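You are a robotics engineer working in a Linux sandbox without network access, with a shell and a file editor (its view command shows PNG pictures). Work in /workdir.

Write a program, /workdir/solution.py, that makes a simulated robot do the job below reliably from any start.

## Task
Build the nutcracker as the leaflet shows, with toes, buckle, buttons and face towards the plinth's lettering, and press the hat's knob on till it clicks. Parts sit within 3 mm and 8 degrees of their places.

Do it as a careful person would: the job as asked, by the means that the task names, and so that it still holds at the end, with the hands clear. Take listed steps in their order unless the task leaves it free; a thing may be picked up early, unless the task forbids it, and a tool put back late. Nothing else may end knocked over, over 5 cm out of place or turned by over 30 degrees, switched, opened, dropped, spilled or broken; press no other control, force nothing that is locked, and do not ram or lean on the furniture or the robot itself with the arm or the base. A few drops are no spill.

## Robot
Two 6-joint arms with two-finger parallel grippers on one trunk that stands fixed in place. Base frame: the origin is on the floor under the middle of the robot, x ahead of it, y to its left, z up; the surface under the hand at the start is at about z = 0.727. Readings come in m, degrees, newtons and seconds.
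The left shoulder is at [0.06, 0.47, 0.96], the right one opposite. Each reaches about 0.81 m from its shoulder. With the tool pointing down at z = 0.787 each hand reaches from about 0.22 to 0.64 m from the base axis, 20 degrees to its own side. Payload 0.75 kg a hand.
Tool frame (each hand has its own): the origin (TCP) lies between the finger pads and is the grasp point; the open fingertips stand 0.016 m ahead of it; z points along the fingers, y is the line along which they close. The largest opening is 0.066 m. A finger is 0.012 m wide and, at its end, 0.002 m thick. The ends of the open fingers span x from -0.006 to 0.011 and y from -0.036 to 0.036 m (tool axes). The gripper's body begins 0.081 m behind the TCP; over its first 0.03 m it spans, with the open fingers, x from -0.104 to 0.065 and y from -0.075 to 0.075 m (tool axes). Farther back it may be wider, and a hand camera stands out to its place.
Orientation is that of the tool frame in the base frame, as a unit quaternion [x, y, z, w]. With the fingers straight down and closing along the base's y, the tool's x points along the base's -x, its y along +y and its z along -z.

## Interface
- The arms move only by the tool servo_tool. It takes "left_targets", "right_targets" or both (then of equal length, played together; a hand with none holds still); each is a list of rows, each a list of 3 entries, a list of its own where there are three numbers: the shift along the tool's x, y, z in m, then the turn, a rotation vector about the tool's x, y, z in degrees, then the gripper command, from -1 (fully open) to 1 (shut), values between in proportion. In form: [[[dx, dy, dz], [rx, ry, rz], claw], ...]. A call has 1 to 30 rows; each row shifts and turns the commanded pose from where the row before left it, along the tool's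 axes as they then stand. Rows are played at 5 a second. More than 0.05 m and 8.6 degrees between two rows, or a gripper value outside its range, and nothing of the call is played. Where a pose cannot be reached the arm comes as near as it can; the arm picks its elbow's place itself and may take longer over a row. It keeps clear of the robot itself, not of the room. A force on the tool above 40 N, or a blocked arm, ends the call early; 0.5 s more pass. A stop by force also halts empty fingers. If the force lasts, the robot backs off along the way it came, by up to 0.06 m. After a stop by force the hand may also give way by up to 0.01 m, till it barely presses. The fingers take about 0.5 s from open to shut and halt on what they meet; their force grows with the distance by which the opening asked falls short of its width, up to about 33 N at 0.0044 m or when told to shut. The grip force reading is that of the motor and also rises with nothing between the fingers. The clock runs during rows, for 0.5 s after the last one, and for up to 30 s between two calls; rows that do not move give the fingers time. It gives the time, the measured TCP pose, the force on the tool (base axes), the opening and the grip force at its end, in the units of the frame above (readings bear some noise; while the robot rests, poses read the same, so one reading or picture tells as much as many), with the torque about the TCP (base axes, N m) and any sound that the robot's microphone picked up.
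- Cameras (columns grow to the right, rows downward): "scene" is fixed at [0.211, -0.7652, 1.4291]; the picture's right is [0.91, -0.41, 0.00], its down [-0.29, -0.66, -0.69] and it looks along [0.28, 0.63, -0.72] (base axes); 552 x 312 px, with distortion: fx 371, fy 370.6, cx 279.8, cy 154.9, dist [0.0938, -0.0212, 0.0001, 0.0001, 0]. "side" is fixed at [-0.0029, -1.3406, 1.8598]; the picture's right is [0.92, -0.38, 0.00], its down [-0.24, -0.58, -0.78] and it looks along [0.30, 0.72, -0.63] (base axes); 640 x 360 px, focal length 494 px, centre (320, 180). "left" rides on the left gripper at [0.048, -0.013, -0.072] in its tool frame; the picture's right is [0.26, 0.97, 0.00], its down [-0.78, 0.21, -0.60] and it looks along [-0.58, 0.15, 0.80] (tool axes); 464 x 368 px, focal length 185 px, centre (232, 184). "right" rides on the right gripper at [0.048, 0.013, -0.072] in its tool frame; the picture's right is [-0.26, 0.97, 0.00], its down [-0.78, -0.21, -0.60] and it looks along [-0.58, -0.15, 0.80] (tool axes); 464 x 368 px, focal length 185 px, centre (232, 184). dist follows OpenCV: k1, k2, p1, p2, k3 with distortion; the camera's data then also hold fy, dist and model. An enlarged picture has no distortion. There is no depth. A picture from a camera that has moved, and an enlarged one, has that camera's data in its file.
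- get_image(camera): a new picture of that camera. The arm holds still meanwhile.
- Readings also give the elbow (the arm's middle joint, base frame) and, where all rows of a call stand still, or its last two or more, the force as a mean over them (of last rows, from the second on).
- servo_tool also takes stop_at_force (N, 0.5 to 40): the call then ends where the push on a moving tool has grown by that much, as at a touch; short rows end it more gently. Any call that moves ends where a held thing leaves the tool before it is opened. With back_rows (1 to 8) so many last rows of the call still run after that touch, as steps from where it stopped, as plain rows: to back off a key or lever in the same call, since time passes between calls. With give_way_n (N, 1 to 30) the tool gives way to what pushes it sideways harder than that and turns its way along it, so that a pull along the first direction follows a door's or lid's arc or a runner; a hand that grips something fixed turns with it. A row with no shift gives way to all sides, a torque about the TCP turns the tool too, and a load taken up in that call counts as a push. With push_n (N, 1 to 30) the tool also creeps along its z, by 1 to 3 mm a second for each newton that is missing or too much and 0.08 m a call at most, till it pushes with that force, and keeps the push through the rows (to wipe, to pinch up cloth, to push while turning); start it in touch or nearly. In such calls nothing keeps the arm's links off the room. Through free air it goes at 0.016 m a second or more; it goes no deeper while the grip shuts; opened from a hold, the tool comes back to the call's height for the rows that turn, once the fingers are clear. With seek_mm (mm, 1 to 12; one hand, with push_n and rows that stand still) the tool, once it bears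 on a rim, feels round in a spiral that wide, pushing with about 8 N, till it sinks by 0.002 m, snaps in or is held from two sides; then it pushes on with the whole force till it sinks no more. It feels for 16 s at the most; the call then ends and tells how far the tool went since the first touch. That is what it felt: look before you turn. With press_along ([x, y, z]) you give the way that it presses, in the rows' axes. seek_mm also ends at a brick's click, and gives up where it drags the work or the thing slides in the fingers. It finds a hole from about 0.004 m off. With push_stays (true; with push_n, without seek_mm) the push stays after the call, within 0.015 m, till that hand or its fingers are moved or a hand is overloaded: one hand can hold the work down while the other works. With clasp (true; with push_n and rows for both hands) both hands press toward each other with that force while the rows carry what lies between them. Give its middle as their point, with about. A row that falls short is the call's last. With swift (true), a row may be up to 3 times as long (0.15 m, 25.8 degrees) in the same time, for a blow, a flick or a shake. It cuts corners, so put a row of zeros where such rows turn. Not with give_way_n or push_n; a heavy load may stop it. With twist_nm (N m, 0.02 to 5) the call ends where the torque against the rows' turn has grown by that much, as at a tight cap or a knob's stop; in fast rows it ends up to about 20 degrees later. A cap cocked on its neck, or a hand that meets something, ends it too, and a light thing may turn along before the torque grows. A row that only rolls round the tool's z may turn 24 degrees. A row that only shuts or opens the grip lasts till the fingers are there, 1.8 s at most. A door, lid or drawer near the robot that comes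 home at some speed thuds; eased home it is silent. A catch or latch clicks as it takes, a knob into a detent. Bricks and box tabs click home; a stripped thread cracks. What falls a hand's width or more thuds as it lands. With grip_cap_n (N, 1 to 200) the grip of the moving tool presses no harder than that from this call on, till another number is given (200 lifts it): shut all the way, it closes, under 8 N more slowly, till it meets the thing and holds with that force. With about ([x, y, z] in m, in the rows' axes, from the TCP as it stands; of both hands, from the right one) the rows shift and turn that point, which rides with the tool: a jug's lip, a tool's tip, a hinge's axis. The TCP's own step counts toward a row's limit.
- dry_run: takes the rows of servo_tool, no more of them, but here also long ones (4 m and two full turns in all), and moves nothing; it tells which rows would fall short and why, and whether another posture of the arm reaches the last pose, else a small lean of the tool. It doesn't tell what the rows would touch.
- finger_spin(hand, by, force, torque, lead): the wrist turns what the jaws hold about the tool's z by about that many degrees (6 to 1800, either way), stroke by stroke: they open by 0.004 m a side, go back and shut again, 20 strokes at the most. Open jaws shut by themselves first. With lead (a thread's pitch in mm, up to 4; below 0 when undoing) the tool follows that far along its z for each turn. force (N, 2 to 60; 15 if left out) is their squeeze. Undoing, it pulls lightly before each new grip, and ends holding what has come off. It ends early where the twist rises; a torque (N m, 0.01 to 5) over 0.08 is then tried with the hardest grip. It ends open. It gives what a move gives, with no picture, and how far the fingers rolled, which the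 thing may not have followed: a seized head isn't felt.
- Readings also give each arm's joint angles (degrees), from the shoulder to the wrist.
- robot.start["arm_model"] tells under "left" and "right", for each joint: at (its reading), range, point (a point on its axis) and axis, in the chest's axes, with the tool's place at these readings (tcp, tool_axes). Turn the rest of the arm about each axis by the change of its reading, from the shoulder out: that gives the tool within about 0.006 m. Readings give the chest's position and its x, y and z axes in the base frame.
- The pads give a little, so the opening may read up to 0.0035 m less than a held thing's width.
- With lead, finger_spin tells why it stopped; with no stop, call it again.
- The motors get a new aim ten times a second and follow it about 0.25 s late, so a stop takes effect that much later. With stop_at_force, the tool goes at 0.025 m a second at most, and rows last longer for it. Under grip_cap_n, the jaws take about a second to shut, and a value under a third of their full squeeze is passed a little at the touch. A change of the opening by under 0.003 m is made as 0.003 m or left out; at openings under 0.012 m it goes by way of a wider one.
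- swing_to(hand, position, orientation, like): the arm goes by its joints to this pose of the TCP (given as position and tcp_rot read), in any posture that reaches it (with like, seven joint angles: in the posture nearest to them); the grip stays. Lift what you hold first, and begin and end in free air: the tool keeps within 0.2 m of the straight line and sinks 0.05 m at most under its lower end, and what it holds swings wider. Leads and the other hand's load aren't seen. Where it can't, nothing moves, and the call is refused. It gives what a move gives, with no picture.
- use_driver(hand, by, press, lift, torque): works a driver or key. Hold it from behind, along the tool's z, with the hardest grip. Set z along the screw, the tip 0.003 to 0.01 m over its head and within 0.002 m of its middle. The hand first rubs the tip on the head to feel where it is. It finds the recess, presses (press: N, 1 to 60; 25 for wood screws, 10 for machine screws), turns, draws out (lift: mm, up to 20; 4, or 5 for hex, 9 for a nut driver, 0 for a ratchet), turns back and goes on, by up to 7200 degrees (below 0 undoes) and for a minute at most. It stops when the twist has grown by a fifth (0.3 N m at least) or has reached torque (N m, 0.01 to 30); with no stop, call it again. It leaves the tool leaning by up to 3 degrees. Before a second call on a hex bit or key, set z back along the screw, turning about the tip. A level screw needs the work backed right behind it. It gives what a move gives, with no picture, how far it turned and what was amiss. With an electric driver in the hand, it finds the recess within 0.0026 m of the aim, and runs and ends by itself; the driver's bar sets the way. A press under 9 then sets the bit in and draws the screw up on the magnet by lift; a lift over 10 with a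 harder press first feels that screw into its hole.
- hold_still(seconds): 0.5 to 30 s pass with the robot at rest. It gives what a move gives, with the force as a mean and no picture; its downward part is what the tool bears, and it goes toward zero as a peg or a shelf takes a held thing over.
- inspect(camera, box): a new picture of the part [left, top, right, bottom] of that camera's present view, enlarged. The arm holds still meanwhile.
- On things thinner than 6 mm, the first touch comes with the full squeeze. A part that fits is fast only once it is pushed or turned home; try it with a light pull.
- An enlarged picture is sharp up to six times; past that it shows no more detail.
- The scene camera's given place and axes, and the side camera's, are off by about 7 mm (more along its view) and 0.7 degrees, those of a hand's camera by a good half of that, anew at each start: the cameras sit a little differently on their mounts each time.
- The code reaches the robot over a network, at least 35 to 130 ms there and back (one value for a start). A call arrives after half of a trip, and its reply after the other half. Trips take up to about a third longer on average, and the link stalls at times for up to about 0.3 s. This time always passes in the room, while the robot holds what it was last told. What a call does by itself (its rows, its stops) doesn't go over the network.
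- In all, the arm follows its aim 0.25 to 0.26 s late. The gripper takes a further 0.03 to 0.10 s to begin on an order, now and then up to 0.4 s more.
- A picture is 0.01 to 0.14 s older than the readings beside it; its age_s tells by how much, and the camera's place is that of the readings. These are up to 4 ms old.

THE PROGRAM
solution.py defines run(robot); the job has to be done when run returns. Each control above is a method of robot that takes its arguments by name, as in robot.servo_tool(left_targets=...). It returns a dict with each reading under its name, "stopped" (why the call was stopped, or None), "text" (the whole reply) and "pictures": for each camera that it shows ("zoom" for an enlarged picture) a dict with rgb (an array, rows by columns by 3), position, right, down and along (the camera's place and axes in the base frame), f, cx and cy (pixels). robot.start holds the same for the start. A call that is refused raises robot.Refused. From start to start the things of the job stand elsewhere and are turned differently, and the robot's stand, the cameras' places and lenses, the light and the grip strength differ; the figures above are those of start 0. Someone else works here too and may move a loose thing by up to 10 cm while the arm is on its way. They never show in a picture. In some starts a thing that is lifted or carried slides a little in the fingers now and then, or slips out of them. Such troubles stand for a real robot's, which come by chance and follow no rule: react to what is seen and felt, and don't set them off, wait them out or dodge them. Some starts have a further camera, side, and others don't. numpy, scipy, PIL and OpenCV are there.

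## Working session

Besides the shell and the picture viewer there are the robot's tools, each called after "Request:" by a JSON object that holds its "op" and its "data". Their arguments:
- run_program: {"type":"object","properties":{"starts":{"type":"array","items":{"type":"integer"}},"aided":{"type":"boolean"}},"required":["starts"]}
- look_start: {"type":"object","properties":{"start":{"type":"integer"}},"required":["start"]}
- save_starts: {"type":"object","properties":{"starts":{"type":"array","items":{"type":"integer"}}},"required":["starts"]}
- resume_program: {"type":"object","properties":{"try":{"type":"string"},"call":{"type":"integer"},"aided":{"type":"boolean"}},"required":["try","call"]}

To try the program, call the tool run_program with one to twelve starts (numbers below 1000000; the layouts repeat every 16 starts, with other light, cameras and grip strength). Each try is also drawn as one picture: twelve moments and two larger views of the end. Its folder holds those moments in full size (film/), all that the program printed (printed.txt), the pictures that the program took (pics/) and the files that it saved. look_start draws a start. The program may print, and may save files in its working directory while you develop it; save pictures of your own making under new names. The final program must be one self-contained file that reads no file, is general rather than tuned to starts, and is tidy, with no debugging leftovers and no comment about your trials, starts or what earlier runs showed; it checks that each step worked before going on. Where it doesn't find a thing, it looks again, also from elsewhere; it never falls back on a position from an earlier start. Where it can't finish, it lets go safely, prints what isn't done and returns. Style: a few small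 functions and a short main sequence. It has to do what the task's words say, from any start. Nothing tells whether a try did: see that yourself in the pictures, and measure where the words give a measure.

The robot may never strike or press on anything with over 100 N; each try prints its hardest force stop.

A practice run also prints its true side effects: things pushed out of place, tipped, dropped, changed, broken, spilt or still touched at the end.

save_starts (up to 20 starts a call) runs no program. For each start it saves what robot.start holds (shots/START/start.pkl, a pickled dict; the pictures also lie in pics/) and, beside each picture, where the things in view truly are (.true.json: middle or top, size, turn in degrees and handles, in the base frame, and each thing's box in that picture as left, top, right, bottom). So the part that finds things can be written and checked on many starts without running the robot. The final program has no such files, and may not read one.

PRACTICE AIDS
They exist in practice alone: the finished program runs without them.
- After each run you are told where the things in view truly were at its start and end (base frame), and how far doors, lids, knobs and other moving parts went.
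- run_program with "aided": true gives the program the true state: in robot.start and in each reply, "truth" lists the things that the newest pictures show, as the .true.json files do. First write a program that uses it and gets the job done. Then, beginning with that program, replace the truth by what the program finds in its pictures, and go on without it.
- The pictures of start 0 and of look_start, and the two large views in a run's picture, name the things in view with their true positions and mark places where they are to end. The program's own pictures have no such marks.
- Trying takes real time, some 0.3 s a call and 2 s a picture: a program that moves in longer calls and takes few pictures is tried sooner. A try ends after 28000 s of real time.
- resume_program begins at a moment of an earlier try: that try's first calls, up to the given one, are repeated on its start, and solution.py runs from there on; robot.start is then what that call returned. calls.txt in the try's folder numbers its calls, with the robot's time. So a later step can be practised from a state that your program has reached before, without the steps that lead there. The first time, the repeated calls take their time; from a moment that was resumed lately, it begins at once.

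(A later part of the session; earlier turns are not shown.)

```bash
cd /workdir && cat src/a_geometry.py src/b_parts.py
```

```text
import collections
import copy
import functools
import itertools

import cv2
import numpy as np
from scipy import ndimage
from scipy.optimize import least_squares
from scipy.sparse.csgraph import dijkstra
from scipy.spatial import ConvexHull
from scipy.spatial.transform import Rotation

MM, DEG = 0.001, np.pi / 180
X, Y, Z = np.eye(3)
norm, inv = np.linalg.norm, np.linalg.inv


# ---------------------------------------------------------------- poses

def pose(turn=(0, 0, 0), at=(0, 0, 0)):
    """A 4x4 pose from a rotation (vector or matrix) and a position."""
    T, turn = np.eye(4), np.asarray(turn, float)
    T[:3, :3] = turn if turn.ndim == 2 else cv2.Rodrigues(turn)[0]
    T[:3, 3] = at
    return T


def spin(axis, angles):
    """The poses that turn about an axis by each of the angles."""
    K, angles = np.pad(np.cross(np.eye(3), axis), (0, 1)), np.asarray(angles, float)[..., None, None]
    return np.eye(4) + np.sin(angles) * K + (1 - np.cos(angles)) * (K @ K)


def apply(T, points):
    return np.asarray(points) @ T[:3, :3].T + T[:3, 3]


def unit(v):
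    return v / (norm(v, axis=-1, keepdims=True) + 1e-12)


def moved(T, step):
    """T shifted by step[:3] and turned about its own origin by step[3:]."""
    return pose(pose(step[3:])[:3, :3] @ T[:3, :3], T[:3, 3] + step[:3])


def raised(T, height):
    return pose(at=height * Z) @ T


def offset(A, B):
    """The step that moves pose A to pose B."""
    turn = Rotation.from_matrix(B[..., :3, :3] @ np.swapaxes(A[..., :3, :3], -1, -2))
    return np.concatenate([B[..., :3, 3] - A[..., :3, 3], turn.as_rotvec()], -1)


def spread(*sigmas):
    """The weight matrix of a pose that is known to so many mm (3 values) and degrees (3 values)."""
    return np.diag((np.repeat(sigmas, 6 // len(sigmas)) * np.repeat([MM, DEG], 3)) ** -2.0)


# ---------------------------------------------------------------- shapes

PAINTS = dict(none=(150, 130, 110), table=(175, 140, 100), grey=(130, 131, 135), green=(50, 115, 65),
              black=(42, 42, 42), gold=(175, 135, 50), white=(225, 222, 218), red=(165, 42, 42),
              wood=(215, 175, 125), pale=(240, 225, 195), blue=(55, 85, 155),
              skin=(205, 155, 125), hole=(70, 55, 40))
PAINT = {name: i for i, name in enumerate(PAINTS)}


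def lathe(*profile, at=(0, 0), oval=1.0, arc=(0, 360)):
    """Corner points of a round solid from (radius, height) pairs; arc is in degrees from the front (-y)."""
    count = int(np.ceil((arc[1] - arc[0]) / (9 if max(profile)[0] > 9 else 18)))
    angles = np.linspace(*arc, count + 1) * DEG
    return [(at[0] + r * np.sin(a), at[1] - oval * r * np.cos(a), z) for r, z in profile for a in angles]


def block(xs, ys, zs):
    return list(itertools.product(xs, ys, zs))


class Shape:
    """A union of convex, painted solids (given in mm), with points along their edges."""

    def __init__(self, spacing, *solids):
        self.solids, self.corners, edges = [], [], []
        for paint, points in solids:
            hull = ConvexHull(np.array(points) * MM)
            box = np.r_[np.c_[np.eye(3), -hull.max_bound], np.c_[-np.eye(3), hull.min_bound]]
            self.solids.append((PAINT[paint], np.unique(np.r_[hull.equations, box].round(7), axis=0)))
            self.corners.append(hull.points)
            edges += self.edge_points(hull, spacing * MM)
        self.points, self.tangents, self.left, self.right = np.reshape(edges, (-1, 4, 3)).transpose(1, 0, 2)
        self.sharp = (self.left * self.right).sum(1) < np.cos(25 * DEG)
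        self.corners = np.vstack(self.corners)
        self.half = np.ptp(self.corners, axis=0) / 2
        self.middle = self.corners.min(0) + self.half
        self.radius = norm(self.corners - self.middle, axis=1).max()
        spaced = np.unique(self.points // (12 * MM), axis=0, return_index=True)[1]
        self.balls = np.c_[self.points[spaced], np.full(len(spaced), 2 * MM)]

    @staticmethod
    def edge_points(hull, spacing):
        for face, (corners, neighbours) in enumerate(zip(hull.simplices, hull.neighbors)):
            for k, other in enumerate(neighbours):
                left, right = hull.equations[[face, other], :3]
                if other > face and left @ right < 0.99999:
                    a, b = hull.points[np.delete(corners, k)]
                    count = int(norm(b - a) / spacing + 0.8)
                    for i in range(count):
                        yield a + (b - a) * (i + 0.5) / count, unit(b - a), left, right


class Body:
    """A shape at a pose; a camera is a body without a shape."""

    def __init__(self, shape, T, name=''):
        self.shape, self.pose, self.name = shape, T, name

    @property
    def middle(self):
        return apply(self.pose, self.shape.middle)

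    @property
    def corners(self):
        return apply(self.pose, self.shape.corners)


def cast(bodies, origin, rays):
    """For each ray: 1 / depth, paint and index of the body that it meets first."""
    near, paint, which = np.zeros(len(rays)), np.zeros(len(rays), int), np.full(len(rays), -1)
    directions = unit(rays)
    for index, body in enumerate(bodies):
        to = body.middle - origin
        reach = to @ to - body.shape.radius ** 2
        chosen = np.flatnonzero(directions @ to > (np.sqrt(reach) if reach > 0 else -np.inf))
        if not len(chosen):
            continue
        start = np.r_[(origin - body.pose[:3, 3]) @ body.pose[:3, :3], 1]
        local = (rays[chosen] @ body.pose[:3, :3]).T.astype(np.float32)
        for colour, planes in body.shape.solids:
            height = planes @ start + 1e-12
            if height.max() > 0:
                scaled = (planes[:, :3] / -height[:, None]).astype(np.float32)
                enter, leave = (scaled[height > 0] @ local).min(0), (scaled[height < 0] @ local).max(0)
                hit = (enter > leave) & (enter > near[chosen])
                near[chosen[hit]], paint[chosen[hit]], which[chosen[hit]] = enter[hit], colour, index
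    return near, paint, which


def clearance(balls, bodies, enough=30 * MM):
    """How far each set of balls (..., ball, [x, y, z, radius]) stays from the bodies, up to enough."""
    flat = balls.reshape(-1, 4).astype(np.float32)
    gaps = np.full(len(flat), enough)
    for body in bodies:
        to_local = inv(body.pose @ pose(at=body.shape.middle)).astype(np.float32)
        local = to_local[:3, :3] @ flat[:, :3].T + to_local[:3, 3:]
        near = np.flatnonzero((np.abs(local) - body.shape.half[:, None]).max(0) < flat[:, 3] + gaps)
        points = np.vstack([local[:, near] + body.shape.middle[:, None], np.ones(len(near))]).astype(np.float32)
        for _, planes in body.shape.solids if len(near) else []:
            gaps[near] = np.minimum(gaps[near], (planes.astype(np.float32) @ points).max(0) - flat[near, 3])
    return gaps.reshape(balls.shape[:-1]).min(-1)


def room(points, bodies):
    """How far points are from the bodies, up to 0.1 m."""
    return clearance(np.insert(points, 3, 0, -1)[..., None, :], bodies, 0.1)


# ---------------------------------------------------------------- the kit (mm; every front faces -y)

def disc(paint, radius, low, high, **more):
    return paint, lathe((radius, low), (radius, high), **more)


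def peg(radius, low, high, at=(0, 0)):
    return 'wood', lathe((radius, low), (radius, high - 1.2), (radius - 1, high), at=at)


def slab(paint, xs, ys, zs, spacing=1000):
    return Shape(spacing, (paint, block(xs, ys, zs)))


SIDES = (-1, 1)
BOARD = slab('grey', (-330, 330), (-150, 150), (-12, 0), 5)
LEAFLET = Shape(1000, ('white', block((-215, 215), (-5, 40), (0, 22))),
                ('white', block((-210, 210), (15, 195), (0,)) + block((-210, 210), (150, 195), (268,))))
PLINTH = Shape(2, ('green', block((-85, 85), (-59.9, 59.9), (0, 29.7))), disc('wood', 17.1, 20, 29.72, at=(55, -25)),
               *[peg(3, 29.7, 125, (14 * s, 10)) for s in SIDES])
SHAPES = dict(
    boot=Shape(1, disc('black', 11.8, 0, 37), disc('gold', 12.5, 36, 41.8), disc('hole', 3.1, -0.02, 41.82),
               ('black', [p for y in (0, -18.8) for p in lathe((8, 0), (8, 9), (7.7, 10.3), (7.1, 11.2), (6.2, 11.8),
                                                               (5, 12.1), at=(0, y))])),
    leg=Shape(1, ('white', lathe((10.8, 0), (11.6, 0.9), (11.6, 39), (10.8, 39.9))), disc('hole', 3.1, -0.02, 39.92)),
    skirt=Shape(1, ('red', lathe((29, 0), (29, 23.4), (25, 24.1), oval=0.72)), disc('black', 29.1, 14.5, 23.4, oval=0.72),
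                ('gold', block((-6, 6), (-22.3, -15), (14.2, 22.7))), ('wood', block((-9.9, 9.9), (-5.9, 5.9), (24.1, 34.5)))),
    chest=Shape(1, disc('red', 25.8, 0, 47, oval=0.77), peg(5, 54.7, 67),
                ('red', block((-52, 52), (-6.4, 6.4), (47, 54.7)) + block((-45.6, 45.6), (-12.8, 12.8), (47, 54.7))),
                *[disc('gold', 26.5, z - 0.8, z + 0.8, oval=0.77, arc=(-28, 28)) for z in (10, 23, 36)],
                *[disc('wood', 8.7, 48, 54.72, at=(39 * s, 0)) for s in SIDES],
                *[disc('none', 7.7, 46.98, 54.74, at=(39 * s, 0)) for s in SIDES]),
    arm=Shape(1, disc('white', 7.4, 0, 11.7), disc('gold', 7.4, 11.7, 16.6), disc('red', 7.4, 16.6, 62),
              ('gold', lathe((11, 62), (11, 74), (7, 78)))),
    head=Shape(1, disc('white', 21, 0.6, 40.6), disc('pale', 20.7, 0, 41.2), peg(5, 41.2, 51.7), disc('hole', 5.2, -0.04, 5),
               disc('skin', 21.1, 8.5, 40.6, arc=(-63, 63)),
               ('skin', [(x, -z, y + 23.3) for x, y, z in lathe((3, 20), (1.7, 27.4))]),
               *[disc('black', 21.2, 16.3, 19.6, arc=sorted((5 * s, 32 * s))) for s in SIDES],
               *[disc('blue', 21.2, 28.3, 32.3, arc=sorted((18.5 * s, 28.5 * s))) for s in SIDES]),
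    hat=Shape(1, ('black', lathe((22, 1), (22, 38.7), (20.1, 40.8))), disc('black', 23.9, 0, 3.4),
              disc('gold', 22.2, 6.9, 12.1), disc('pale', 20.1, 30, 40.82), peg(3, 40.8, 48.8)),
    knob=Shape(0.8, ('gold', lathe((7, 0), (7.9, 1), (7.9, 13.5), (6.5, 17), (2, 23))), disc('hole', 3.4, -0.02, 5)),
    drum=Shape(1, ('gold', lathe((15.2, 0), (15.9, 3.7))), disc('blue', 15.9, 3.7, 30.7), disc('gold', 16, 30.7, 34.9),
               disc('white', 16, 34.9, 35)))

# Where each kind is gripped: the height on its axis, and its half widths there along x and y.
WAISTS = dict(boot=(32, 11.8, 11.8), leg=(28, 11.6, 11.6), skirt=(18, 29, 21.5), chest=(34, 25.8, 20), arm=(71, 11, 11),
              head=(28, 21, 21), hat=(26, 22, 22), knob=(10, 8, 8), drum=(26, 16, 16))
KEYED = ('boot', 'skirt', 'chest', 'head')

# The leaflet's steps: the part, what it goes on, its seat there, and how far it slides down to that seat.
STEPS = [('boot', 'plinth', (-14, 10, 30), 95), ('boot', 'plinth', (14, 10, 30), 95),
         ('leg', 'plinth', (-14, 10, 72), 53), ('leg', 'plinth', (14, 10, 72), 53),
         ('skirt', 'plinth', (0, 10, 112), 13), ('chest', 'skirt', (0, 0, 25), 10),
         ('arm', 'chest', (-39, 0, -7), 62), ('arm', 'chest', (39, 0, -7), 62),
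         ('head', 'chest', (0, 0, 55), 12), ('hat', 'head', (0, 0, 42), 10), ('knob', 'hat', (0, 0, 41), 8),
         ('drum', 'plinth', (55, -25, 22), 8)]
```

```bash
cd /workdir && cat src/c_vision.py src/d_arm.py
```

```text
# ---------------------------------------------------------------- measuring poses in pictures

BY_JOINTS = spread(0.3, 0.06)  # how well a calibrated arm tells where its camera is
TONES = np.array([[0.3, 0.5, 0.2], [1.0, -1.0, 0.0], [0.4, 0.4, -0.8]], np.float32)


def tones(rgb):
    """Lightness, redness and yellowness on a log scale, on which shade changes little but the first."""
    return np.log(np.asarray(rgb, np.float32) + 40) @ TONES.T


PAINT_TONES = tones(list(PAINTS.values()))
TRUST = np.array([dict(none=0, pale=0.4, wood=0.6, gold=0.6).get(paint, 0.9) for paint in PAINTS])  # glare bleaches some


def sample(image, pixels):
    pixels = np.clip(pixels, -9, 9999).astype(np.float32)
    return cv2.remap(image, pixels, None, cv2.INTER_LINEAR, None, cv2.BORDER_REPLICATE).astype(np.float32)


def join(first, second, axis):
    """Two pictures as one, the brighter dimmed to match the other along their seam."""
    gain = np.median((first.take(-1, axis) + 1.0) / (second.take(0, axis) + 1.0))
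    return np.uint8(np.concatenate([first / max(gain, 1), second * min(gain, 1.0)], axis))


def camera_pose(picture):
    axes = np.c_[picture['right'], picture['down'], picture['along']]
    return pose(Rotation.from_matrix(axes).as_matrix(), picture['position'])


class View:
    """A picture, with the camera (eye) that took it."""

    def __init__(self, picture, eye):
        self.rgb, self.eye, self.f = picture['rgb'], eye, picture['f']
        self.centre = np.array([picture['cx'], picture['cy']]) - 0.5
        self.size = np.array(self.rgb.shape[1::-1])
        self.smooth = cv2.GaussianBlur(np.asarray(self.rgb, np.uint8), (0, 0), 0.7)

    def through(self, eye):
        """This view with another eye."""
        view = copy.copy(self)
        view.eye = eye
        return view

    def around(self, point, radius):
        """The piece of this view within a radius of a point."""
        pixel, depth = self.project(point)
        low, high = (np.clip(pixel + side * radius * self.f / depth, 0, self.size).astype(int) for side in SIDES)
        cx, cy = self.centre + 0.5 - low
        return View(dict(rgb=self.rgb[low[1]:high[1], low[0]:high[0]], f=self.f, cx=cx, cy=cy), self.eye)

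    @functools.lru_cache(8)
    def blurred(self, pixels):
        return tones(cv2.GaussianBlur(self.smooth, (0, 0), pixels / 2))

    def project(self, points):
        local = (points - self.eye.pose[:3, 3]) @ self.eye.pose[:3, :3]
        depth = np.maximum(local[..., 2:], 1e-4)
        return self.f * local[..., :2] / depth + self.centre, depth[..., 0]

    def rays(self, pixels):
        return np.c_[(pixels - self.centre) / self.f, np.ones(len(pixels))] @ self.eye.pose[:3, :3].T

    def cast(self, bodies, pixels):
        return cast(bodies + getattr(self.eye, 'blockers', []), self.eye.pose[:3, 3], self.rays(pixels))

    def shows(self, points, margin=4):
        pixels = self.project(points)[0]
        return ((pixels > margin) & (pixels < self.size - margin)).all(-1)


class Outline:
    """The edges of a body that a view should show, and the steps in colour found across each of them."""

    def __init__(self, view, body, scene, spacing=0.0):
        self.view, self.body, shape = view, body, body.shape
        sight = apply(inv(body.pose), view.eye.pose[:3, 3]) - shape.points
        left, right = (shape.left * sight).sum(1) > 0, (shape.right * sight).sum(1) > 0
        pixels, depth = view.project(apply(body.pose, shape.points))
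        inside = ((pixels > 3) & (pixels < view.size - 4)).all(1)
        index = np.flatnonzero(inside & ((left != right) | (shape.sharp & left)))
        self.scale = view.f / depth[index].mean() if len(index) else 0
        index = index[np.unique((pixels[index] // max(2, spacing * self.scale)) @ [1, 1000], return_index=True)[1]]
        pixels, depth = pixels[index], depth[index]
        along = unit(view.project(apply(body.pose, shape.points[index] + 1e-4 * shape.tangents[index]))[0] - pixels)
        across = along[:, ::-1] * [1, -1]
        sides = view.cast(scene, np.vstack([pixels - 0.4 * across, pixels + 0.4 * across]))
        near, paint, _ = (side.reshape(2, -1) for side in sides)
        seen = near.min(0) * (depth * (1 - 1 / view.f) - 0.1 * MM) < 1
        self.index, self.along, self.across, self.paint = index[seen], along[seen], across[seen], paint[:, seen]
        self.points = shape.points[self.index]
        self.plainness = np.clip(norm(PAINT_TONES[self.paint[1]] - PAINT_TONES[self.paint[0]], axis=1) / 0.3, 0.15, 1)

    def search(self, reach):
        """Rate every place within reach (pixels) across each edge point as the place of that edge."""
        self.start = self.view.project(apply(self.body.pose, self.points))[0]
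        steps = np.arange(-reach - 2, reach + 3)
        line = self.start[:, None] + steps[:, None] * self.across[:, None]
        colours = sum(sample(self.view.smooth, line + k * self.along[:, None]) for k in (-1.2, 0, 1.2)) / 3
        strength = norm(colours[:, 2:] - colours[:, :-2], axis=2)
        before, here, after = strength[:, :-2], strength[:, 1:-1], strength[:, 2:]
        self.places = steps[2:-2] + np.clip(0.5 * (after - before) / (np.abs(2 * here - before - after) + 1e-6), -1, 1)
        tone = tones(colours)
        self.merit = ((here >= before) & (here > after)) * self.rate(tone[:, 4:] - tone[:, :-4])

    def rate(self, change):
        """How well steps in tone across the edge points suit the paints on their two sides, from 0 to 1."""
        wanted = PAINT_TONES[self.paint[1]] - PAINT_TONES[self.paint[0]]
        wanted[:, 0] *= np.where(np.abs(wanted[:, 0]) > 0.6, 0.6, 0.1)
        agreement = (change @ wanted[..., None])[..., 0] / (norm(wanted, axis=1)[:, None] ** 2 + 0.01)
        trust = np.minimum(norm(wanted, axis=1) / 0.2, TRUST[self.paint].min(0))[:, None]
        contrast = change ** 2 @ np.ones(3, np.float32)
        return contrast / (contrast + 0.08 ** 2) * (1 - trust + trust * np.clip(3 * agreement, 0, 1))

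    def score(self, world, blur):
        """How well the edges suit the picture, blurred by that length, at each of many placings (point, placing)."""
        step, pixels = max(1, round(blur * self.scale)), self.view.project(world)[0]
        sides = [sample(self.view.blurred(step), pixels + k * step * self.across[:, None]) for k in (-1, 1)]
        return self.rate(0.4 * (sides[1] - sides[0])).sum(0)

    def match(self, width):
        """For each point at the present poses: how many pixels off its best edge lies, and how good that is."""
        pixels = self.view.project(apply(self.body.pose, self.points))[0]
        misses = self.places - ((pixels - self.start) * self.across).sum(1)[:, None]
        rating = self.merit * np.exp(-0.5 * (misses / width) ** 2)
        best = np.arange(len(pixels)), rating.argmax(1)
        return misses[best], rating[best]

    def slopes(self):
        """How the points move across their edges with a step of the body, and with one of the eye."""
        T, eye, world = self.body.pose, self.view.eye.pose, apply(self.body.pose, self.points)
        pixels, depth = self.view.project(world)
        shift = np.c_[self.view.f * self.across, -((pixels - self.view.centre) * self.across).sum(1)] / depth[:, None]
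        shift = shift @ eye[:3, :3].T
        turn = np.cross(world - T[:3, 3], shift)
        rounded = np.abs(turn @ T[:3, 2]) < 0.17 * norm(self.points[:, :2], axis=1) * norm(shift, axis=1)
        turn -= np.outer(turn @ T[:3, 2] * rounded, T[:3, 2])
        return np.c_[shift, turn], -np.c_[shift, np.cross(world - eye[:3, 3], shift)]

    def information(self):
        """The weight matrix that these edges promise for the body's pose."""
        slopes = self.slopes()[0]
        return (slopes.T * 5 * self.plainness) @ slopes


def solve(outlines, priors, widths):
    """Move the bodies and eyes in priors ({body: (pose, weight matrix)}) till the outlines fit; gives the covariance."""
    slot = {body: slice(6 * i, 6 * i + 6) for i, body in enumerate(priors)}
    for width in widths:
        H, g = np.zeros((6 * len(slot),) * 2), np.zeros(6 * len(slot))
        for body, (T, weight) in priors.items():
            H[slot[body], slot[body]], g[slot[body]] = weight, weight @ offset(body.pose, T)
        for outline in outlines:
            pixels = max(0.8, width * outline.scale)
            miss, weight = outline.match(pixels)
            J = np.zeros((len(miss), len(g)))
            for body, slopes in zip((outline.body, outline.view.eye), outline.slopes()):
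                if body in slot:
                    J[:, slot[body]] = slopes
            weighted = J.T * weight / pixels ** 2
            H, g = H + weighted @ J, g + weighted @ miss
        step = np.linalg.solve(H, g)
        for body in priors:
            body.pose = moved(body.pose, step[slot[body]])
    return inv(H)


def outlines_of(views, bodies, scene, reach):
    outlines = [Outline(view, body, scene) for view in views for body in bodies]
    outlines = [outline for outline in outlines if len(outline.points) > 3]
    for outline in outlines:
        outline.search(int(np.clip(2 * reach * outline.scale, 3, 60)))
    return outlines


def grid(reach, step, axes=(X, Y, Z)):
    """Shifts along the axes, one step apart, out to reach."""
    line = np.arange(-round(reach / step), round(reach / step) + 1) * step
    shifts = np.array(list(itertools.product(line, repeat=len(axes)))) @ np.array(axes)
    return shifts[norm(shifts, axis=1) < 1.05 * reach]


def sweep(views, bodies, scene, shifts, blur):
    """Of the given shifts of the bodies, the one that suits the views best, and its score."""
    total, count = np.zeros(len(shifts)), 10
    for outline in (Outline(view, body, scene, 2 * blur) for view in views for body in bodies):
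        if len(outline.points):
            total += outline.score(apply(outline.body.pose, outline.points)[:, None] + shifts, blur)
            count += len(outline.points)
    return shifts[(total - norm(shifts, axis=1)).argmax()], total.max() / count


def fit(views, bodies, scene, priors, reach):
    """Fit the bodies' edges to the views, from poses that are off by up to about reach."""
    while True:
        outlines = outlines_of(views, bodies, scene, reach)
        covariance = solve(outlines, priors, reach * np.geomspace(1, 0.25, 6))
        if reach < 0.6 * MM:
            return outlines, covariance
        reach /= 3


def support(outlines, body):
    """The share of a body's edges that the pictures bear out."""
    its = [outline for outline in outlines if outline.body is body]
    return sum(each.match(1.0)[1] @ each.plainness for each in its) / (sum(each.plainness.sum() for each in its) + 8)


def likeness(views, body, scene):
    """How well the colours within a body's outline suit its paints, from 0 to 1."""
    ratings = [0]
    for view in views:
        corners = np.clip(view.project(body.corners)[0], 0, view.size - 1)
        pixels = np.dstack(np.meshgrid(*np.linspace(corners.min(0), corners.max(0), 24).T)).reshape(-1, 2)
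        _, paint, which = view.cast(scene, pixels)
        wanted = PAINT_TONES[paint]
        leeway = [0.65, 0.09, 0.09] + np.outer(norm(wanted[:, 1:], axis=1), [0, 0.3, 0.3])
        misses = (tones(sample(view.smooth, pixels[None])[0]) - wanted) / leeway
        ratings += list(np.exp(-0.5 * norm(misses, axis=1) ** 2)[which == scene.index(body)])
    return np.mean(ratings)


def search(views, body, scene, poses, shifts, blur, weight, eyes=()):
    """Fit a body, and the given eyes for the while, from the best of some poses swept over the shifts; rates the fit."""
    swept, fitted, eyes = [], [], {eye: (eye.pose, BY_JOINTS) for eye in eyes}
    for body.pose in poses:
        shift, score = sweep(views, [body], scene, shifts, blur)
        swept.append((score, pose(at=shift) @ body.pose))
    for _, body.pose in sorted(swept, key=lambda found: -found[0])[:4]:
        outlines, _ = fit(views, [body], scene, {body: (body.pose, weight), **eyes}, 2 * blur)
        fitted.append((support(outlines, body) * likeness(views, body, scene) ** 0.5, body.pose))
        for eye in eyes:
            eye.pose = eyes[eye][0]
    best, body.pose = max(fitted, key=lambda found: found[0])
    trace('search', body, fitted)  #DEV
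    return best


# ---------------------------------------------------------------- the arms

UPPER_ARM, FOREARM, HAND = np.array([0.05955, 0, 0.3]), 0.3, 0.1997
LOW, HIGH = np.array([[-60, -100, 24, -168, 8, -168], [150, 69.3, 172, 168, 122, 168]]) * DEG
STIFFNESS = np.array([43, 265, 227, 78, 37, 10])  # N m / rad
OPEN = 66 * MM


def rod(first, last):
    """Balls ([x, y, z, radius], given in mm) from first to last, close enough to form a rod."""
    first, span, shares = np.array(first), np.subtract(last, first), [0]
    while shares[-1] < 1:
        shares.append(shares[-1] + max(3, first[3] + span[3] * shares[-1]) / norm(span[:3]))
    return (first + np.outer(np.minimum(shares, 1), span)) * MM


def finger(side):
    wedge = block((-1.35, 8.65), (0, 1.5), (16,)) + block((-21.15, 19.15), (5.6, 26), (-38,))
    window = [(x, (16 - z) * 0.1037 + y, z) for x, z in ((2.35, -1.6), (-10.75, -37.5), (9.25, -37.5)) for y in (-0.02, 1)]
    return Shape(1.5, *[('black', np.array(points) * [1, side, 1]) for points in (wedge, window)])


def knuckle(side):
    points = [(x + 17.6, z, y - 51.5) for x, y, z in lathe((12, 5), (12, 27))[::3]]
    points += block((-20.4, 20.6), (4, 25), (-37,)) + block((-29.4,), (5, 27), (-55, -75))
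    return Shape(1000, ('black', np.array(points) * [1, side, 1]))


JAWS = [(side, piece(side)) for piece in (finger, knuckle) for side in SIDES]
PALM = Shape(1000, *[('black', block(*size)) for size in (((-32, 36), (-75, 75), (-103, -77)),
                                                          ((-112, -60), (-24, 24), (-135, -90)),
                                                          ((-70, 25), (-35, 35), (-220, -100)))])
SLEEVE = slab('black', (0, 300), (-35, 35), (-35, 35))
FINGER_BALLS = np.vstack([rod((3.7 + 4.2 * k, 0.9, 15.2, 0.9), (10.5 * k - 1, 15.8, -38, 10.4)) for k in (-1, 0, 1)]
                         + [rod((-18, 16, z, 12), (18, 16, z, 12)) for z in (-52, -70)])
PALM_BALLS = np.vstack([rod((x, -60, -89, 21), (x, 60, -89, 21)) for x in (-16, 20)]
                       + [rod((53, -13, -85, 20), (53, 13, -85, 20)), rod((-30, 0, -110, 33), (-88, 0, -112, 33)),
                          rod((-20, 0, -140, 55), (-20, 0, -195, 55))])
SLEEVE_BALLS = rod((0, 0, 0, 45), (270, 0, 0, 45))


def jaws(tool, width):
    return [Body(shape, tool @ pose(at=side * Y * width / 2)) for side, shape in JAWS]


def carried(T, balls):
    """The balls (..., ball, 4) of a frame at the poses T (..., 4, 4)."""
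    centres = balls[..., :3] @ np.swapaxes(T[..., :3, :3], -1, -2) + T[..., None, :3, 3]
    return np.concatenate([centres, np.broadcast_to(balls[..., 3:], centres[..., :1].shape)], -1)


def finger_balls(opening):
    balls = FINGER_BALLS + np.asarray(opening)[..., None, None] * [0, 0.5, 0, 0]
    return np.concatenate([balls, balls * [1, -1, 1, 1]], -2)


class Trouble(Exception):
    """A step did not go as planned."""


class Arm:
    """One arm with its camera. Its joints are the motors' readings plus offsets that calibrate() finds."""

    def __init__(self, robot, side):
        self.robot, self.side, self.reading = robot, side, robot.start
        self.sign = 1 if side == 'left' else -1
        self.shoulder = self.given_shoulder = pose(at=(0.06, 0.47 * self.sign, 0.96))
        self.aim = np.delete(robot.start['arm_model'][side]['at'], 2) * DEG
        self.lags = np.array([[-0.12, -1.3, -0.3, -0.25, -0.45, -0.3], [0.12, 0.3, 0.6, 0.25, 0.05, 0.3]]) * DEG
        self.offsets, self.way, self.opening = np.zeros(6), np.ones(6, int), OPEN
        self.mount = self.given_mount = inv(self.pose) @ camera_pose(robot.start['pictures'][side])
        self.likely_mount = self.mount, spread(4, 0.4)
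        self.lens = View(robot.start['pictures'][side], None)
        self.held, self.in_hand, self.taken_at, self.sounds = None, None, None, ''

    def links(self, joints):
        """Poses of the forearm and the tool at the joint angles (..., 6)."""
        q, up, ahead = np.moveaxis(joints, -1, 0), -self.sign * Z, -self.sign * X
        elbow = self.shoulder @ spin(up, q[0]) @ spin(Y, q[1]) @ pose(at=UPPER_ARM) @ spin(Y, q[2] - np.pi / 2)
        wrist = elbow @ pose(at=FOREARM * X) @ spin(ahead, q[3]) @ spin(Y, q[4]) @ spin(ahead, q[5])
        return elbow, wrist @ pose(Y * np.pi / 2, HAND * X)

    def forward(self, joints):
        return self.links(joints)[1]

    def inverse(self, T):
        """Joint angles for tool poses (..., 4, 4); out of reach, the elbow comes out straight."""
        T = inv(self.shoulder) @ T
        x, y, z = np.moveaxis(T[..., :3, 3] - HAND * T[..., :3, 2], -1, 0)
        upper, crook, out = norm(UPPER_ARM), np.arctan2(UPPER_ARM[0], UPPER_ARM[2]), np.hypot(x, y)
        bend = np.arccos(np.clip((out ** 2 + z ** 2 - upper ** 2 - FOREARM ** 2) / (2 * upper * FOREARM), -1, 1))
        lean = np.arctan2(out, z) - np.arctan2(FOREARM * np.sin(bend), upper + FOREARM * np.cos(bend))
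        M = spin(Y, np.pi / 2 - lean - bend) @ spin(Z, -np.arctan2(y, x)) @ T @ spin(Y, -np.pi / 2)
        return np.stack([-self.sign * np.arctan2(y, x), lean - crook, bend + crook,
                         -self.sign * np.arctan2(M[..., 1, 0], -M[..., 2, 0]), np.arccos(np.clip(M[..., 0, 0], -1, 1)),
                         -self.sign * np.arctan2(M[..., 0, 1], M[..., 0, 2])], -1)

    def read(self, name):
        return np.array(self.reading[f'{self.side}_{name}'])

    def motors(self, T):
        """The motors' angles at which the robot reports the tool pose T."""
        return self.inverse(self.shoulder @ inv(self.given_shoulder) @ T)

    @property
    def joints(self):
        return self.motors(pose(Rotation.from_quat(self.read('tcp_rot')).as_matrix(), self.read('position'))) + self.offsets

    @property
    def pose(self):
        return self.forward(self.joints)

    def balls(self, joints, opening):
        """Balls that enclose the forearm, the hand and its load at the joint angles (..., 6)."""
        forearm, tool = self.links(joints)
        balls = [carried(tool, finger_balls(opening)), carried(tool, PALM_BALLS), carried(forearm, SLEEVE_BALLS)]
        if self.held:
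            balls.append(carried(tool @ self.in_hand, self.held.shape.balls))
        return np.concatenate(balls, -2)

    def bodies(self):
        """The fingers, the hand and the forearm as they stand."""
        forearm, tool = self.links(self.joints)
        return jaws(tool, self.read('grip_width')) + [Body(PALM, tool), Body(SLEEVE, forearm)]

    def play(self, aims, **options):
        """Command the motors through a list of joint angles, a row each."""
        poses = self.forward(np.vstack([self.aim, aims]))
        claw = 1.0 if self.held else float(np.clip(1 - 2 * self.opening / OPEN, -1, 1))
        rows = [[step[:3, 3].tolist(), Rotation.from_matrix(step[:3, :3]).as_rotvec(degrees=True).tolist(), claw]
                for step in inv(poses[:-1]) @ poses[1:]]
        self.reading = self.robot.servo_tool(**{f'{self.side}_targets': rows}, **options)
        self.aim = np.array(aims[-1])
        trace('reading', self)  #DEV
        self.sounds += str(self.reading.get('heard', ''))
        if self.reading['stopped']:
            self.aim = self.joints - self.offsets
        if part := self.held:
            part.pose = self.pose @ self.in_hand
            if self.read('grip_width') < 4 * MM:
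                self.held = None
                raise Trouble(f'the {part.name} is not in the fingers')
        if self.reading['stopped']:
            raise Trouble(f'the {self.side} arm was stopped: {self.reading["stopped"]}')

    def glide(self, aim, pace=1.0, rest=2):
        """Ease the motors to an aim."""
        poses = self.forward(np.linspace(self.aim, aim, 9))
        steps = offset(poses[:-1], poses[1:]) * 8 * np.pi / 2
        count = int(max(norm(steps[:, :3], axis=1).max() / 0.045, norm(steps[:, 3:], axis=1).max() / (8 * DEG),
                        np.abs(aim - self.aim).max() / (7 * DEG)) / pace) + 1
        if count + rest > 30:
            self.glide((self.aim + aim) / 2, pace, 0)
            return self.glide(aim, pace, rest)
        share = (1 - np.cos(np.pi * np.minimum(np.arange(1, count + rest + 1) / count, 1))) / 2
        self.play(self.aim + share[:, None] * (aim - self.aim))

    def move(self, joints, pace=1.0, rest=1, learning=0.6):
        """Go to joint angles, aiming past them by the lag that each joint has shown in that direction."""
        self.way = np.where(np.abs(joints - self.joints) > 0.03 * DEG, joints > self.joints, self.way)
        each = self.way, np.arange(6)
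        self.glide(joints - self.offsets + self.lags[each], pace, rest)
        self.lags[each] += learning * np.clip(joints - self.joints, -DEG, DEG)

    def slide(self, goal, step=15 * MM):
        """Go straight to a tool pose, correcting the course after every step."""
        start = self.pose
        span = offset(start, goal)
        count = int(max(norm(span[:3]), 0.1 * norm(span[3:])) / step) + 1
        for k in range(1, count + 1):
            self.move(self.inverse(moved(start, span * k / count)), pace=0.3)

    def settle(self, goal, tolerance, tries=8):
        """Correct the tool's position till it is within tolerance of the goal, or twice that in height."""
        for _ in range(tries):
            if norm(offset(self.pose, goal)[:3] * [1, 1, 0.5]) < tolerance:
                return
            self.move(self.inverse(goal), pace=0.3)

    def press(self, goal, force, stir=0.0, aside=(0, 0, 0)):
        """Push down from a tool pose with a force, circling out to stir, in the way that the soft joints give."""
        joints = self.inverse(goal)
        jacobian = offset(goal, self.forward(joints + 1e-4 * np.eye(6)))[:, :3] / 1e-4
        by_force = jacobian / STIFFNESS[:, None]
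        by_shift = by_force @ inv(jacobian.T @ by_force)
        down = self.lags[(self.inverse(raised(goal, -MM)) > joints).astype(int), np.arange(6)]
        aim = joints - self.offsets + down - force * by_force[:, 2] + by_shift @ aside
        self.glide(aim, 0.3, 1)
        if stir:
            circles = spin(Z, np.arange(20))[:, :3, 0] * np.interp(np.arange(20), (0, 6, 13, 19), (0, 1, 1, 0))[:, None]
            self.play(aim + stir * circles @ by_shift.T)

    def grip(self, opening):
        self.opening = min(opening, OPEN)
        self.play([self.aim] * 3)


class Shot(Body):
    """An arm's camera where it stands now."""

    def __init__(self, arm, in_the_way):
        self.arm, self.in_the_way = arm, in_the_way
        self.motors, self.width = arm.joints - arm.offsets, arm.read('grip_width')
        super().__init__(None, self.expected)
        self.frame = arm.lens.through(self)

    @property
    def expected(self):
        """The camera's pose by the arm's joints."""
        return self.arm.forward(self.motors + self.arm.offsets) @ self.arm.mount

    @property
    def blockers(self):
        return jaws(self.pose @ inv(self.arm.mount), self.width) + self.in_the_way

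    def picture(self, box):
        return self.arm.robot.inspect(camera=self.arm.side, box=np.round(box, 2).tolist())['pictures']['zoom']

    def panorama(self):
        """All that the camera sees, joined from four enlarged quarters."""
        half = np.tile(self.frame.size / 2, 2)
        quarters = [[self.picture(half * (x, y, x + 1, y + 1)) for x in (0, 1)] for y in (0, 1)]
        rgb = join(*[join(left['rgb'], right['rgb'], 1) for left, right in quarters], 0)
        return View({**quarters[0][0], 'rgb': rgb}, self)

    def close_up(self, points, margin=15 * MM):
        """An enlarged view of the points and so much around them."""
        size, (pixels, depth) = self.frame.size, self.frame.project(points)
        pixels = np.clip(pixels, 0, size)
        share = (np.ptp(pixels, axis=0) + 2 * margin * self.frame.f / depth.mean()) / size
        half = size / 2 * np.clip(share.max(), 1 / 6, 1)
        middle = np.clip((pixels.min(0) + pixels.max(0)) / 2, half, size - half)
        return View(self.picture(np.r_[middle - half, middle + half]), self)
```

```bash
cd /workdir && cat src/e_planning.py src/f_bench.py src/g_calibration.py
```

```text
# ---------------------------------------------------------------- planning

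PARK = np.array([0, -35, 100, 0, 95, 0]) * DEG
TOUR = np.array([[5, -20, 125, 15, 35, 155], [-5, 15, 80, 10, 115, -5], [20, 10, 80, -15, 100, -80],
                 [55, 25, 65, -20, 60, -140], [45, -10, 120, -35, 40, -130]]) * DEG
RAISES = np.array([[0, s, e, 0, 0, 0] for s, e in ((0, 0), (-7, 0), (-20, 0), (-15, 22), (-35, 20), (-55, 45))]) * DEG
TURNS = spin(Z, np.arange(0, 360, 10) * DEG)
BACK, LIFT, HOVER, GAP = 50 * MM, 40 * MM, 20 * MM, 10 * MM
DEPTHS = {8: 0, 3.5: 0.6, -4: 10}  # mm that the fingertips go past a part's axis, and the cost of that
RANDOM = np.random.default_rng(0)


def slack(joints):
    """How far the joints are from their nearest limit."""
    return np.minimum(joints - LOW, HIGH - joints).min(-1)


def route(arm, goal, obstacles):
    """Joint angles to pass through on a short way to the goal that keeps well clear of the obstacles."""
    start = arm.joints
    least = min(0, *clearance(arm.balls(np.array([start, goal]), arm.opening), obstacles)) - MM
    above = [*(start + RAISES[1:]), *(goal + RAISES[1:]), PARK]
    strays = [end + RANDOM.normal(0, 15 * DEG, 6) for end in (start, goal) for _ in range(7)]
    for stops, margin in (([], 25 * MM), (above, least), (above + strays, least)):
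        nodes = np.array([start, goal] + [np.clip(stop, LOW, HIGH) for stop in stops])
        pairs = np.triu_indices(len(nodes), 1)
        balls = arm.balls(np.linspace(nodes[pairs[0]], nodes[pairs[1]], 30), arm.opening)
        steps = norm(np.gradient(balls[..., ::9, :3], axis=0), axis=-1).max(-1)
        gaps = clearance(balls, obstacles, 45 * MM)
        costs, narrowest = np.zeros((2, len(nodes), len(nodes)))
        costs[pairs] = 0.1 + (steps * (1 + 300 * np.exp((steps / 2 - gaps) / (5 * MM)))).sum(0)
        narrowest[pairs] = narrowest[pairs[::-1]] = gaps.min(0)
        following, path = dijkstra(costs, False, 1, True)[1], [0]
        while path[-1] != 1:
            path.append(following[path[-1]])
        if narrowest[path[:-1], path[1:]].min() > margin:
            return nodes[path[1:]]
    raise Trouble(f'no free way for the {arm.side} arm')


def viewpoints(arm, points, distances, obstacles):
    """Postures from which the arm's camera has all the points in its frame."""
    tools = np.tile(np.eye(4), (8000, 1, 1))
    tools[:, :3, :3] = Rotation.random(len(tools), RANDOM).as_matrix()
    in_tool = arm.mount[:3, 3] + RANDOM.uniform(*distances, (len(tools), 1)) * [-0.32, 0, 0.95]
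    tools[:, :3, 3] = (points.min(0) + points.max(0)) / 2 - (tools[:, :3, :3] @ in_tool[..., None])[..., 0]
    joints = arm.inverse(tools)
    joints = joints[(slack(joints) > 0) & (joints[:, 2] > 35 * DEG) & (np.abs(joints[:, 3]) < 110 * DEG)]
    joints = joints[clearance(arm.balls(joints, arm.opening), obstacles, 40 * MM) > 35 * MM]
    return [q for q in joints[:200] if arm.lens.through(Body(None, arm.forward(q) @ arm.mount)).shows(points, 15).all()]


@functools.cache
def grasps(kind):
    """Tool poses in a part's frame (by turn about its axis and by style), their jaw widths and their costs."""
    height, wide, narrow = np.array(WAISTS[kind]) * MM
    leans = [spin(Y, np.pi - lean * DEG) for lean in range(0, 151, 10)]
    hands = [spin(Z, roll) @ pose(at=(-3.7 * MM, 0, (depth - 16) * MM)) for roll in (0, np.pi) for depth in DEPTHS]
    length = SHAPES[kind].corners[:, 2].max()
    holds = [raised(lean, height) for lean in leans] + [raised(spin(X, np.pi / 2), length / 2)]
    poses = TURNS[:, None] @ np.array([hold @ hand for hold in holds for hand in hands])
    across, along, endwise = np.moveaxis(np.abs(poses[..., :3, 1]), -1, 0)
    widths = 2 * np.hypot(wide * across, narrow * along) + length * endwise
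    costs = (np.resize(list(DEPTHS.values()), poses.shape[1]) + 0.25 * np.arccos(-poses[..., 2, 2]) ** 2 + 3 * endwise
             + (wide > narrow) * (2 * along + 1.5) * across)
    part = [Body(SHAPES[kind], pose())]
    closed = clearance(carried(poses, finger_balls(widths)), part) > -1.5 * MM
    entering = clearance(carried(np.array([poses @ pose(at=-Z * BACK * k) for k in (0.15, 0.3, 0.5, 0.75)]),
                                 finger_balls(widths + GAP)), part).min(0) > MM
    return poses, widths, np.where(closed & entering & (widths < OPEN - 6 * MM), costs, np.inf)


def grasp_costs(arm, kind, T, lift, obstacles):
    """What it costs the arm to take or leave a part at the pose T with each of its grasps."""
    (poses, widths, own), shares = grasps(kind), (0, 0.15, 0.35, 0.6, 1)
    joints = arm.inverse(np.array([T @ poses @ pose(at=-Z * BACK * k) for k in shares]
                                  + [raised(T, lift * k) @ poses for k in shares]))
    usable = np.isfinite(own) & (slack(joints).min(0) > 0) & (np.ptp(joints, axis=0).max(-1) < 70 * DEG)
    opening = np.array([np.minimum(widths + GAP, OPEN)] * 5 + [widths] * 5)
    usable[usable] = clearance(arm.balls(joints[0, usable], widths[usable]), obstacles, 2 * MM) > MM
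    gaps = clearance(arm.balls(joints[:, usable], opening[:, usable]), obstacles, 12 * MM).min(0)
    costs = np.full(own.shape, np.inf)
    costs[usable] = np.where(gaps > MM, (5 * MM / gaps) ** 2, np.inf) + 2 * np.exp(-slack(joints[:, usable]).min(0) / (8 * DEG))
    return costs + own / 2


def stations(arms, kind, T, any_turn, lift, obstacles):
    """The pose T, or all its turns about the part's axis, each with its costs by arm and grasp."""
    costs = np.array([grasp_costs(arm, kind, T, lift, obstacles) for arm in arms])
    return [(T @ turn, np.roll(costs, -k, 1)) for k, turn in enumerate(TURNS if any_turn else TURNS[:1])]


def cheapest_carry(start, goals, rests):
    """Of the ways from the costs start to a goal, by way of up to two rests: the cost and the first carry."""
    places = goals + rests
    costs = np.array([costs.ravel() for _, costs in places], np.float32)
    onward = np.r_[np.zeros(len(goals)), np.full(len(rests), np.inf)].astype(np.float32)
    for _ in range(2):
        onward[len(goals):] = 2 + (costs[len(goals):] + (costs + onward[:, None]).min(0)).min(1)
    total = costs + onward[:, None] + start.ravel().astype(np.float32)
    place, choice = np.unravel_index(total.argmin(), total.shape)
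    return total[place, choice], np.unravel_index(choice, start.shape), places[place][0], place < len(goals)


# ---------------------------------------------------------------- the bench and what is known of it

TABLE = slab('table', (0, 1200), (-1200, 1200), (-60, -12))
STAND = Body(Shape(1000, ('none', block((-200, 179), (-700, 700), (700, 836))),
                   *[disc('none', 85, 836, 1000, at=(60, 470 * s)) for s in SIDES]), pose())
UNSEEN = Body(Shape(1000, ('none', block((100, 1000), (-1000, 1000), (0, 830))),
                    ('none', block((660, 1000), (-1000, 1000), (0, 1010)))), pose())


class Bench:
    """The two arms and the things before them."""

    def __init__(self, robot):
        self.arms = [Arm(robot, side) for side in ('left', 'right')]
        self.plinth, self.board = Body(PLINTH, pose(at=0.74 * Z), 'plinth'), Body(BOARD, pose(), 'board')
        self.fixtures, self.loose, self.built = [STAND, UNSEEN], [], []

    @property
    def table(self):
        return Body(TABLE, pose(at=self.plinth.pose[2, 3] * Z))

    @property
    def step(self):
        """The leaflet's next step: the kind of part, what it goes on, its seat there and how far it slides down."""
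        kind, on, seat, entry = STEPS[len(self.built)]
        base = next(body for body in [self.plinth] + self.built if body.name == on)
        return kind, base, pose(at=np.array(seat) * MM), entry * MM

    def shift_work(self, shift):
        for body in [self.plinth] + self.built:
            body.pose = shift @ body.pose

    def scene(self, *without):
        bodies = [self.table, self.board, self.plinth] + self.fixtures + self.loose + self.built
        return [body for body in bodies if body not in without]

    def other(self, arm):
        return self.arms[arm is self.arms[0]]

    def obstacles(self, arm):
        return self.scene(arm.held) + self.other(arm).bodies()

    def travel(self, arm, joints):
        if joints is PARK and np.abs(joints - arm.joints).max() < 3 * DEG:
            return
        *stops, last = route(arm, joints, self.obstacles(arm))
        for stop in stops:
            arm.move(stop, rest=0, learning=0)
        arm.move(last, rest=3, learning=0.2)

    def shoot(self, arm):
        return Shot(arm, self.other(arm).bodies())

    def tour(self):
        """Views of the whole table, by one arm after the other."""
        views = []
        for arm in self.arms:
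            self.travel(self.other(arm), PARK)
            arm.opening = OPEN
            postures = TOUR + RANDOM.uniform(-3, 3, TOUR.shape) * DEG
            for joints in postures[clearance(arm.balls(postures, OPEN), self.obstacles(arm)) > 25 * MM]:
                self.travel(arm, joints)
                views.append(self.shoot(arm).panorama())
        return views

    def face(self, arm, bodies, points, known, along=None):
        """Shoot the points from where the arm's camera adds most to what the known views tell of the bodies."""
        scene, others = self.scene(), self.other(arm).bodies()
        so_far = [sum((Outline(view, body, scene).information() for view in known), spread(2, 6)) for body in bodies]

        def doubt(joints):
            eye = Body(None, arm.forward(joints) @ arm.mount)
            eye.blockers = jaws(arm.forward(joints), arm.opening) + others
            view = arm.lens.through(eye)
            total = sum(np.diag(inv(weight + Outline(view, body, scene).information())) @ np.repeat([1, body.shape.radius ** 2], 3)
                        for body, weight in zip(bodies, so_far))
            return total + (0.05 * MM * norm(joints - arm.joints)) ** 2

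        postures = viewpoints(arm, points, (0.14, 0.3), self.obstacles(arm))
        if len(postures) < 20:
            postures += viewpoints(arm, points, (0.3, 0.45), self.obstacles(arm))
        if along is not None:
            postures = sorted(postures, key=lambda q: abs(unit((arm.forward(q) @ arm.mount)[:3, 3] - points[0]) @ along))[-15:]
        if not postures:
            raise Trouble(f'the {arm.side} camera cannot face the {bodies[0].name}')
        self.travel(arm, min(postures[:70], key=doubt))
        return self.shoot(arm)

    def free_spots(self, part, count):
        """Places on the board, far apart, where a part can be put down."""
        spots = apply(self.board.pose, np.array(block(range(-290, 291, 10), range(-110, 111, 10), (0,))) * MM)
        free = room(spots + 10 * MM * Z, self.scene(part)[2:])
        spots = spots[free > min(part.shape.radius + 30 * MM, 0.9 * free.max())]
        chosen = [spots[norm(spots[:, :2] - (0.3, 0), axis=1).argmin()]]
        while len(chosen) < count:
            chosen.append(spots[norm(spots[:, None] - chosen, axis=2).min(1).argmax()])
        return chosen

    def stands(self, part):
        """Poses in which a part can stand on the board."""
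        return np.vstack([pose(at=spot) @ TURNS for spot in self.free_spots(part, 10)])

    def plan(self, part, seat, entry):
        """The next carry on the part's way to its seat: arm, grasp, jaw width, where to, and whether that is the seat."""
        def options(T, any_turn, lift=LIFT):
            return stations(self.arms, part.name, T, any_turn, lift, self.scene(part))

        start, round_part = options(part.pose, False)[0][1], part.name not in KEYED
        goals, rests = options(seat, round_part, entry + HOVER), []
        best = cheapest_carry(start, goals, rests)
        if best[0] > 5:
            rests += [rest for spot in self.free_spots(part, 10) for rest in options(pose(at=spot), True)]
            best = cheapest_carry(start, goals, rests)
        if best[0] > 14 and abs(part.pose[2, 2]) < 0.3:
            lying = pose(at=-np.r_[part.middle[:2], part.corners[:, 2].min()]) @ part.pose
            rests += [rest for spot in self.free_spots(part, 5) for turn in TURNS[::4]
                      for rest in options(pose(at=spot) @ turn @ lying, round_part)]
            best = cheapest_carry(start, goals, rests)
        cost, (arm, *grasp), place, home = best
        if not np.isfinite(cost):
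            raise Trouble(f'no grasp takes the {part.name} to its place')
        poses, widths, _ = grasps(part.name)
        trace('plan', part.name, cost, arm, grasp, home)  #DEV
        return self.arms[arm], poses[tuple(grasp)], widths[tuple(grasp)], place, home


# ---------------------------------------------------------------- calibrating the arms on the plinth

Fix = collections.namedtuple('Fix', 'shot eye weight')


def green_patches(view, height):
    """Poses of the plinth that would explain the green patches in a view."""
    red, green, blue = np.log(view.smooth + 40.0).transpose(2, 0, 1)
    mask = cv2.morphologyEx(np.uint8(green - np.maximum(red, blue) > 0.08), cv2.MORPH_OPEN, np.ones((3, 3)))
    for contour in cv2.findContours(mask, cv2.RETR_EXTERNAL, cv2.CHAIN_APPROX_SIMPLE)[0]:
        rays, eye = view.rays(contour[:, 0]), view.eye.pose[:3, 3]
        ground = eye + rays * (height + 20 * MM - eye[2]) / np.minimum(rays[:, 2:], -0.01)
        middle, sides, angle = cv2.minAreaRect(ground[:, :2].astype(np.float32))
        if 0.07 < min(sides) < 0.2 and 0.12 < max(sides) < 0.25:
            yield from (pose(Z * (angle + turn) * DEG, (*middle, height)) for turn in range(0, 360, 90))


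def fixes_in(bench, views):
    """Where the cameras were in the plinth's frame, for those of the views that show the plinth."""
    for view in views:
        probe, shot = Body(PLINTH, bench.plinth.pose), view.eye
        guesses = [probe.pose, *green_patches(view, probe.pose[2, 3])]
        seen = search([view], probe, [probe], guesses, grid(20 * MM, 4 * MM), 4 * MM, spread(20, 4))
        if seen > 0.35 and view.shows(probe.corners[:8]).sum() > 4:
            outlines, covariance = fit([view], [probe], [probe], {shot: (shot.pose, spread(15, 3))}, 2 * MM)
            trace('fix', seen, support(outlines, probe))  #DEV
            if support(outlines, probe) > 0.6:
                yield Fix(shot, inv(probe.pose) @ shot.pose, np.linalg.cholesky(inv(covariance + inv(BY_JOINTS))).T)


def adjust(bench, fixes):
    """Find the plinth's pose and the errors of the arms that explain the fixes; gives the fixes that agree."""
    if not fixes:
        raise Trouble('the plinth was not found')
    fixes = sorted(fixes, key=lambda fix: fix.shot.arm.side)
    plinth = fixes[-1].shot.expected @ inv(fixes[-1].eye)
    plinth = pose(Z * np.arctan2(plinth[1, 0], plinth[0, 0]), plinth[:3, 3])
    start = [(arm.offsets, arm.mount, arm.shoulder) for arm in bench.arms]

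    def misses(change):
        bench.plinth.pose, doubts, found = moved(plinth, np.r_[change[:3], 0, 0, change[3]]), [], []
        for arm, (offsets, mount, shoulder), own in zip(bench.arms, start, change[4:].reshape(2, 3, 6)):
            arm.offsets, arm.mount, arm.shoulder = offsets + own[0], moved(mount, own[1]), moved(shoulder, own[2])
            doubts += [arm.offsets / DEG / (0.7, 0.5, 0.5, 3, 2, 3),
                       offset(arm.likely_mount[0], arm.mount) @ np.sqrt(arm.likely_mount[1]),
                       offset(arm.given_shoulder, arm.shoulder) @ np.sqrt(spread(3, 0.3))]
            if its := [(fix.shot.motors, fix.eye, fix.weight) for fix in fixes if fix.shot.arm is arm]:
                motors, eyes, weights = map(np.array, zip(*its))
                errors = offset(arm.forward(motors + arm.offsets) @ arm.mount, bench.plinth.pose @ eyes)
                found += list((weights @ errors[..., None])[..., 0])
        return np.concatenate(found + doubts)

    best = least_squares(misses, np.zeros(40), loss='soft_l1', f_scale=2, x_scale=0.01, max_nfev=20)
    worst = np.abs(misses(best.x)).reshape(-1, 6).max(1)[:len(fixes)]
    trace('adjust', worst)  #DEV
    return fixes if worst.max() < 7 else adjust(bench, [fix for fix, miss in zip(fixes, worst) if miss < worst.max()])


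def measure_mount(arm, views):
    """Measure where a camera sits on its hand from how it sees the fingers."""
    eye, hands = Body(None, arm.mount), {view: jaws(pose(), view.eye.width) for view in views if view.eye.arm is arm}
    eye.pose = pose(at=-sum(sweep([view.through(eye)], hand[:2], hand, grid(10 * MM, MM), MM)[0]
                            for view, hand in hands.items()) / len(hands)) @ eye.pose
    for reach in np.array([2, 0.8, 0.4]) * MM:
        outlines = [outline for view, hand in hands.items()
                    for outline in outlines_of([view.through(eye)], hand[:2], hand, reach)]
        solve(outlines, {eye: (arm.mount, spread(3, 0.4))}, reach * np.geomspace(1, 0.3, 5))
    arm.likely_mount = eye.pose, spread(0.15, 0.15, 0.3, 0.15, 0.15, 0.1)


def circle_plinth(bench, arm):
    """Close views of the plinth from postures that differ as much as can be."""
    bench.travel(bench.other(arm), PARK)
    arm.opening, done = OPEN, list(TOUR)
    postures = viewpoints(arm, bench.plinth.corners, (0.22, 0.34), bench.obstacles(arm))
    for _ in postures[:10]:
        done.append(max(postures, key=lambda joints: norm((joints - done) * [2, 2, 2, 1, 1, 0.5], axis=1).min()))
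        bench.travel(arm, done[-1])
        yield bench.shoot(arm).close_up(bench.plinth.corners)


def calibrate(bench):
    """Learn how the arms truly stand from the plinth, anew if that was moved meanwhile; gives views of the table."""
    for _ in range(3):
        views = bench.tour()
        fixes = adjust(bench, list(fixes_in(bench, views)))
        for arm in bench.arms[::-1]:
            wanted = 9 - sum(fix.shot.arm is arm for fix in fixes)
            fixes += itertools.islice(fixes_in(bench, circle_plinth(bench, arm)), wanted)
            measure_mount(arm, views)
        fixes = adjust(bench, fixes)
        trace('calibrated', bench, 0, fixes)  #DEV
        if min(sum(fix.shot.arm is arm for fix in fixes) for arm in bench.arms) > 6:
            return views
    raise Trouble('the plinth was not seen well enough')
```

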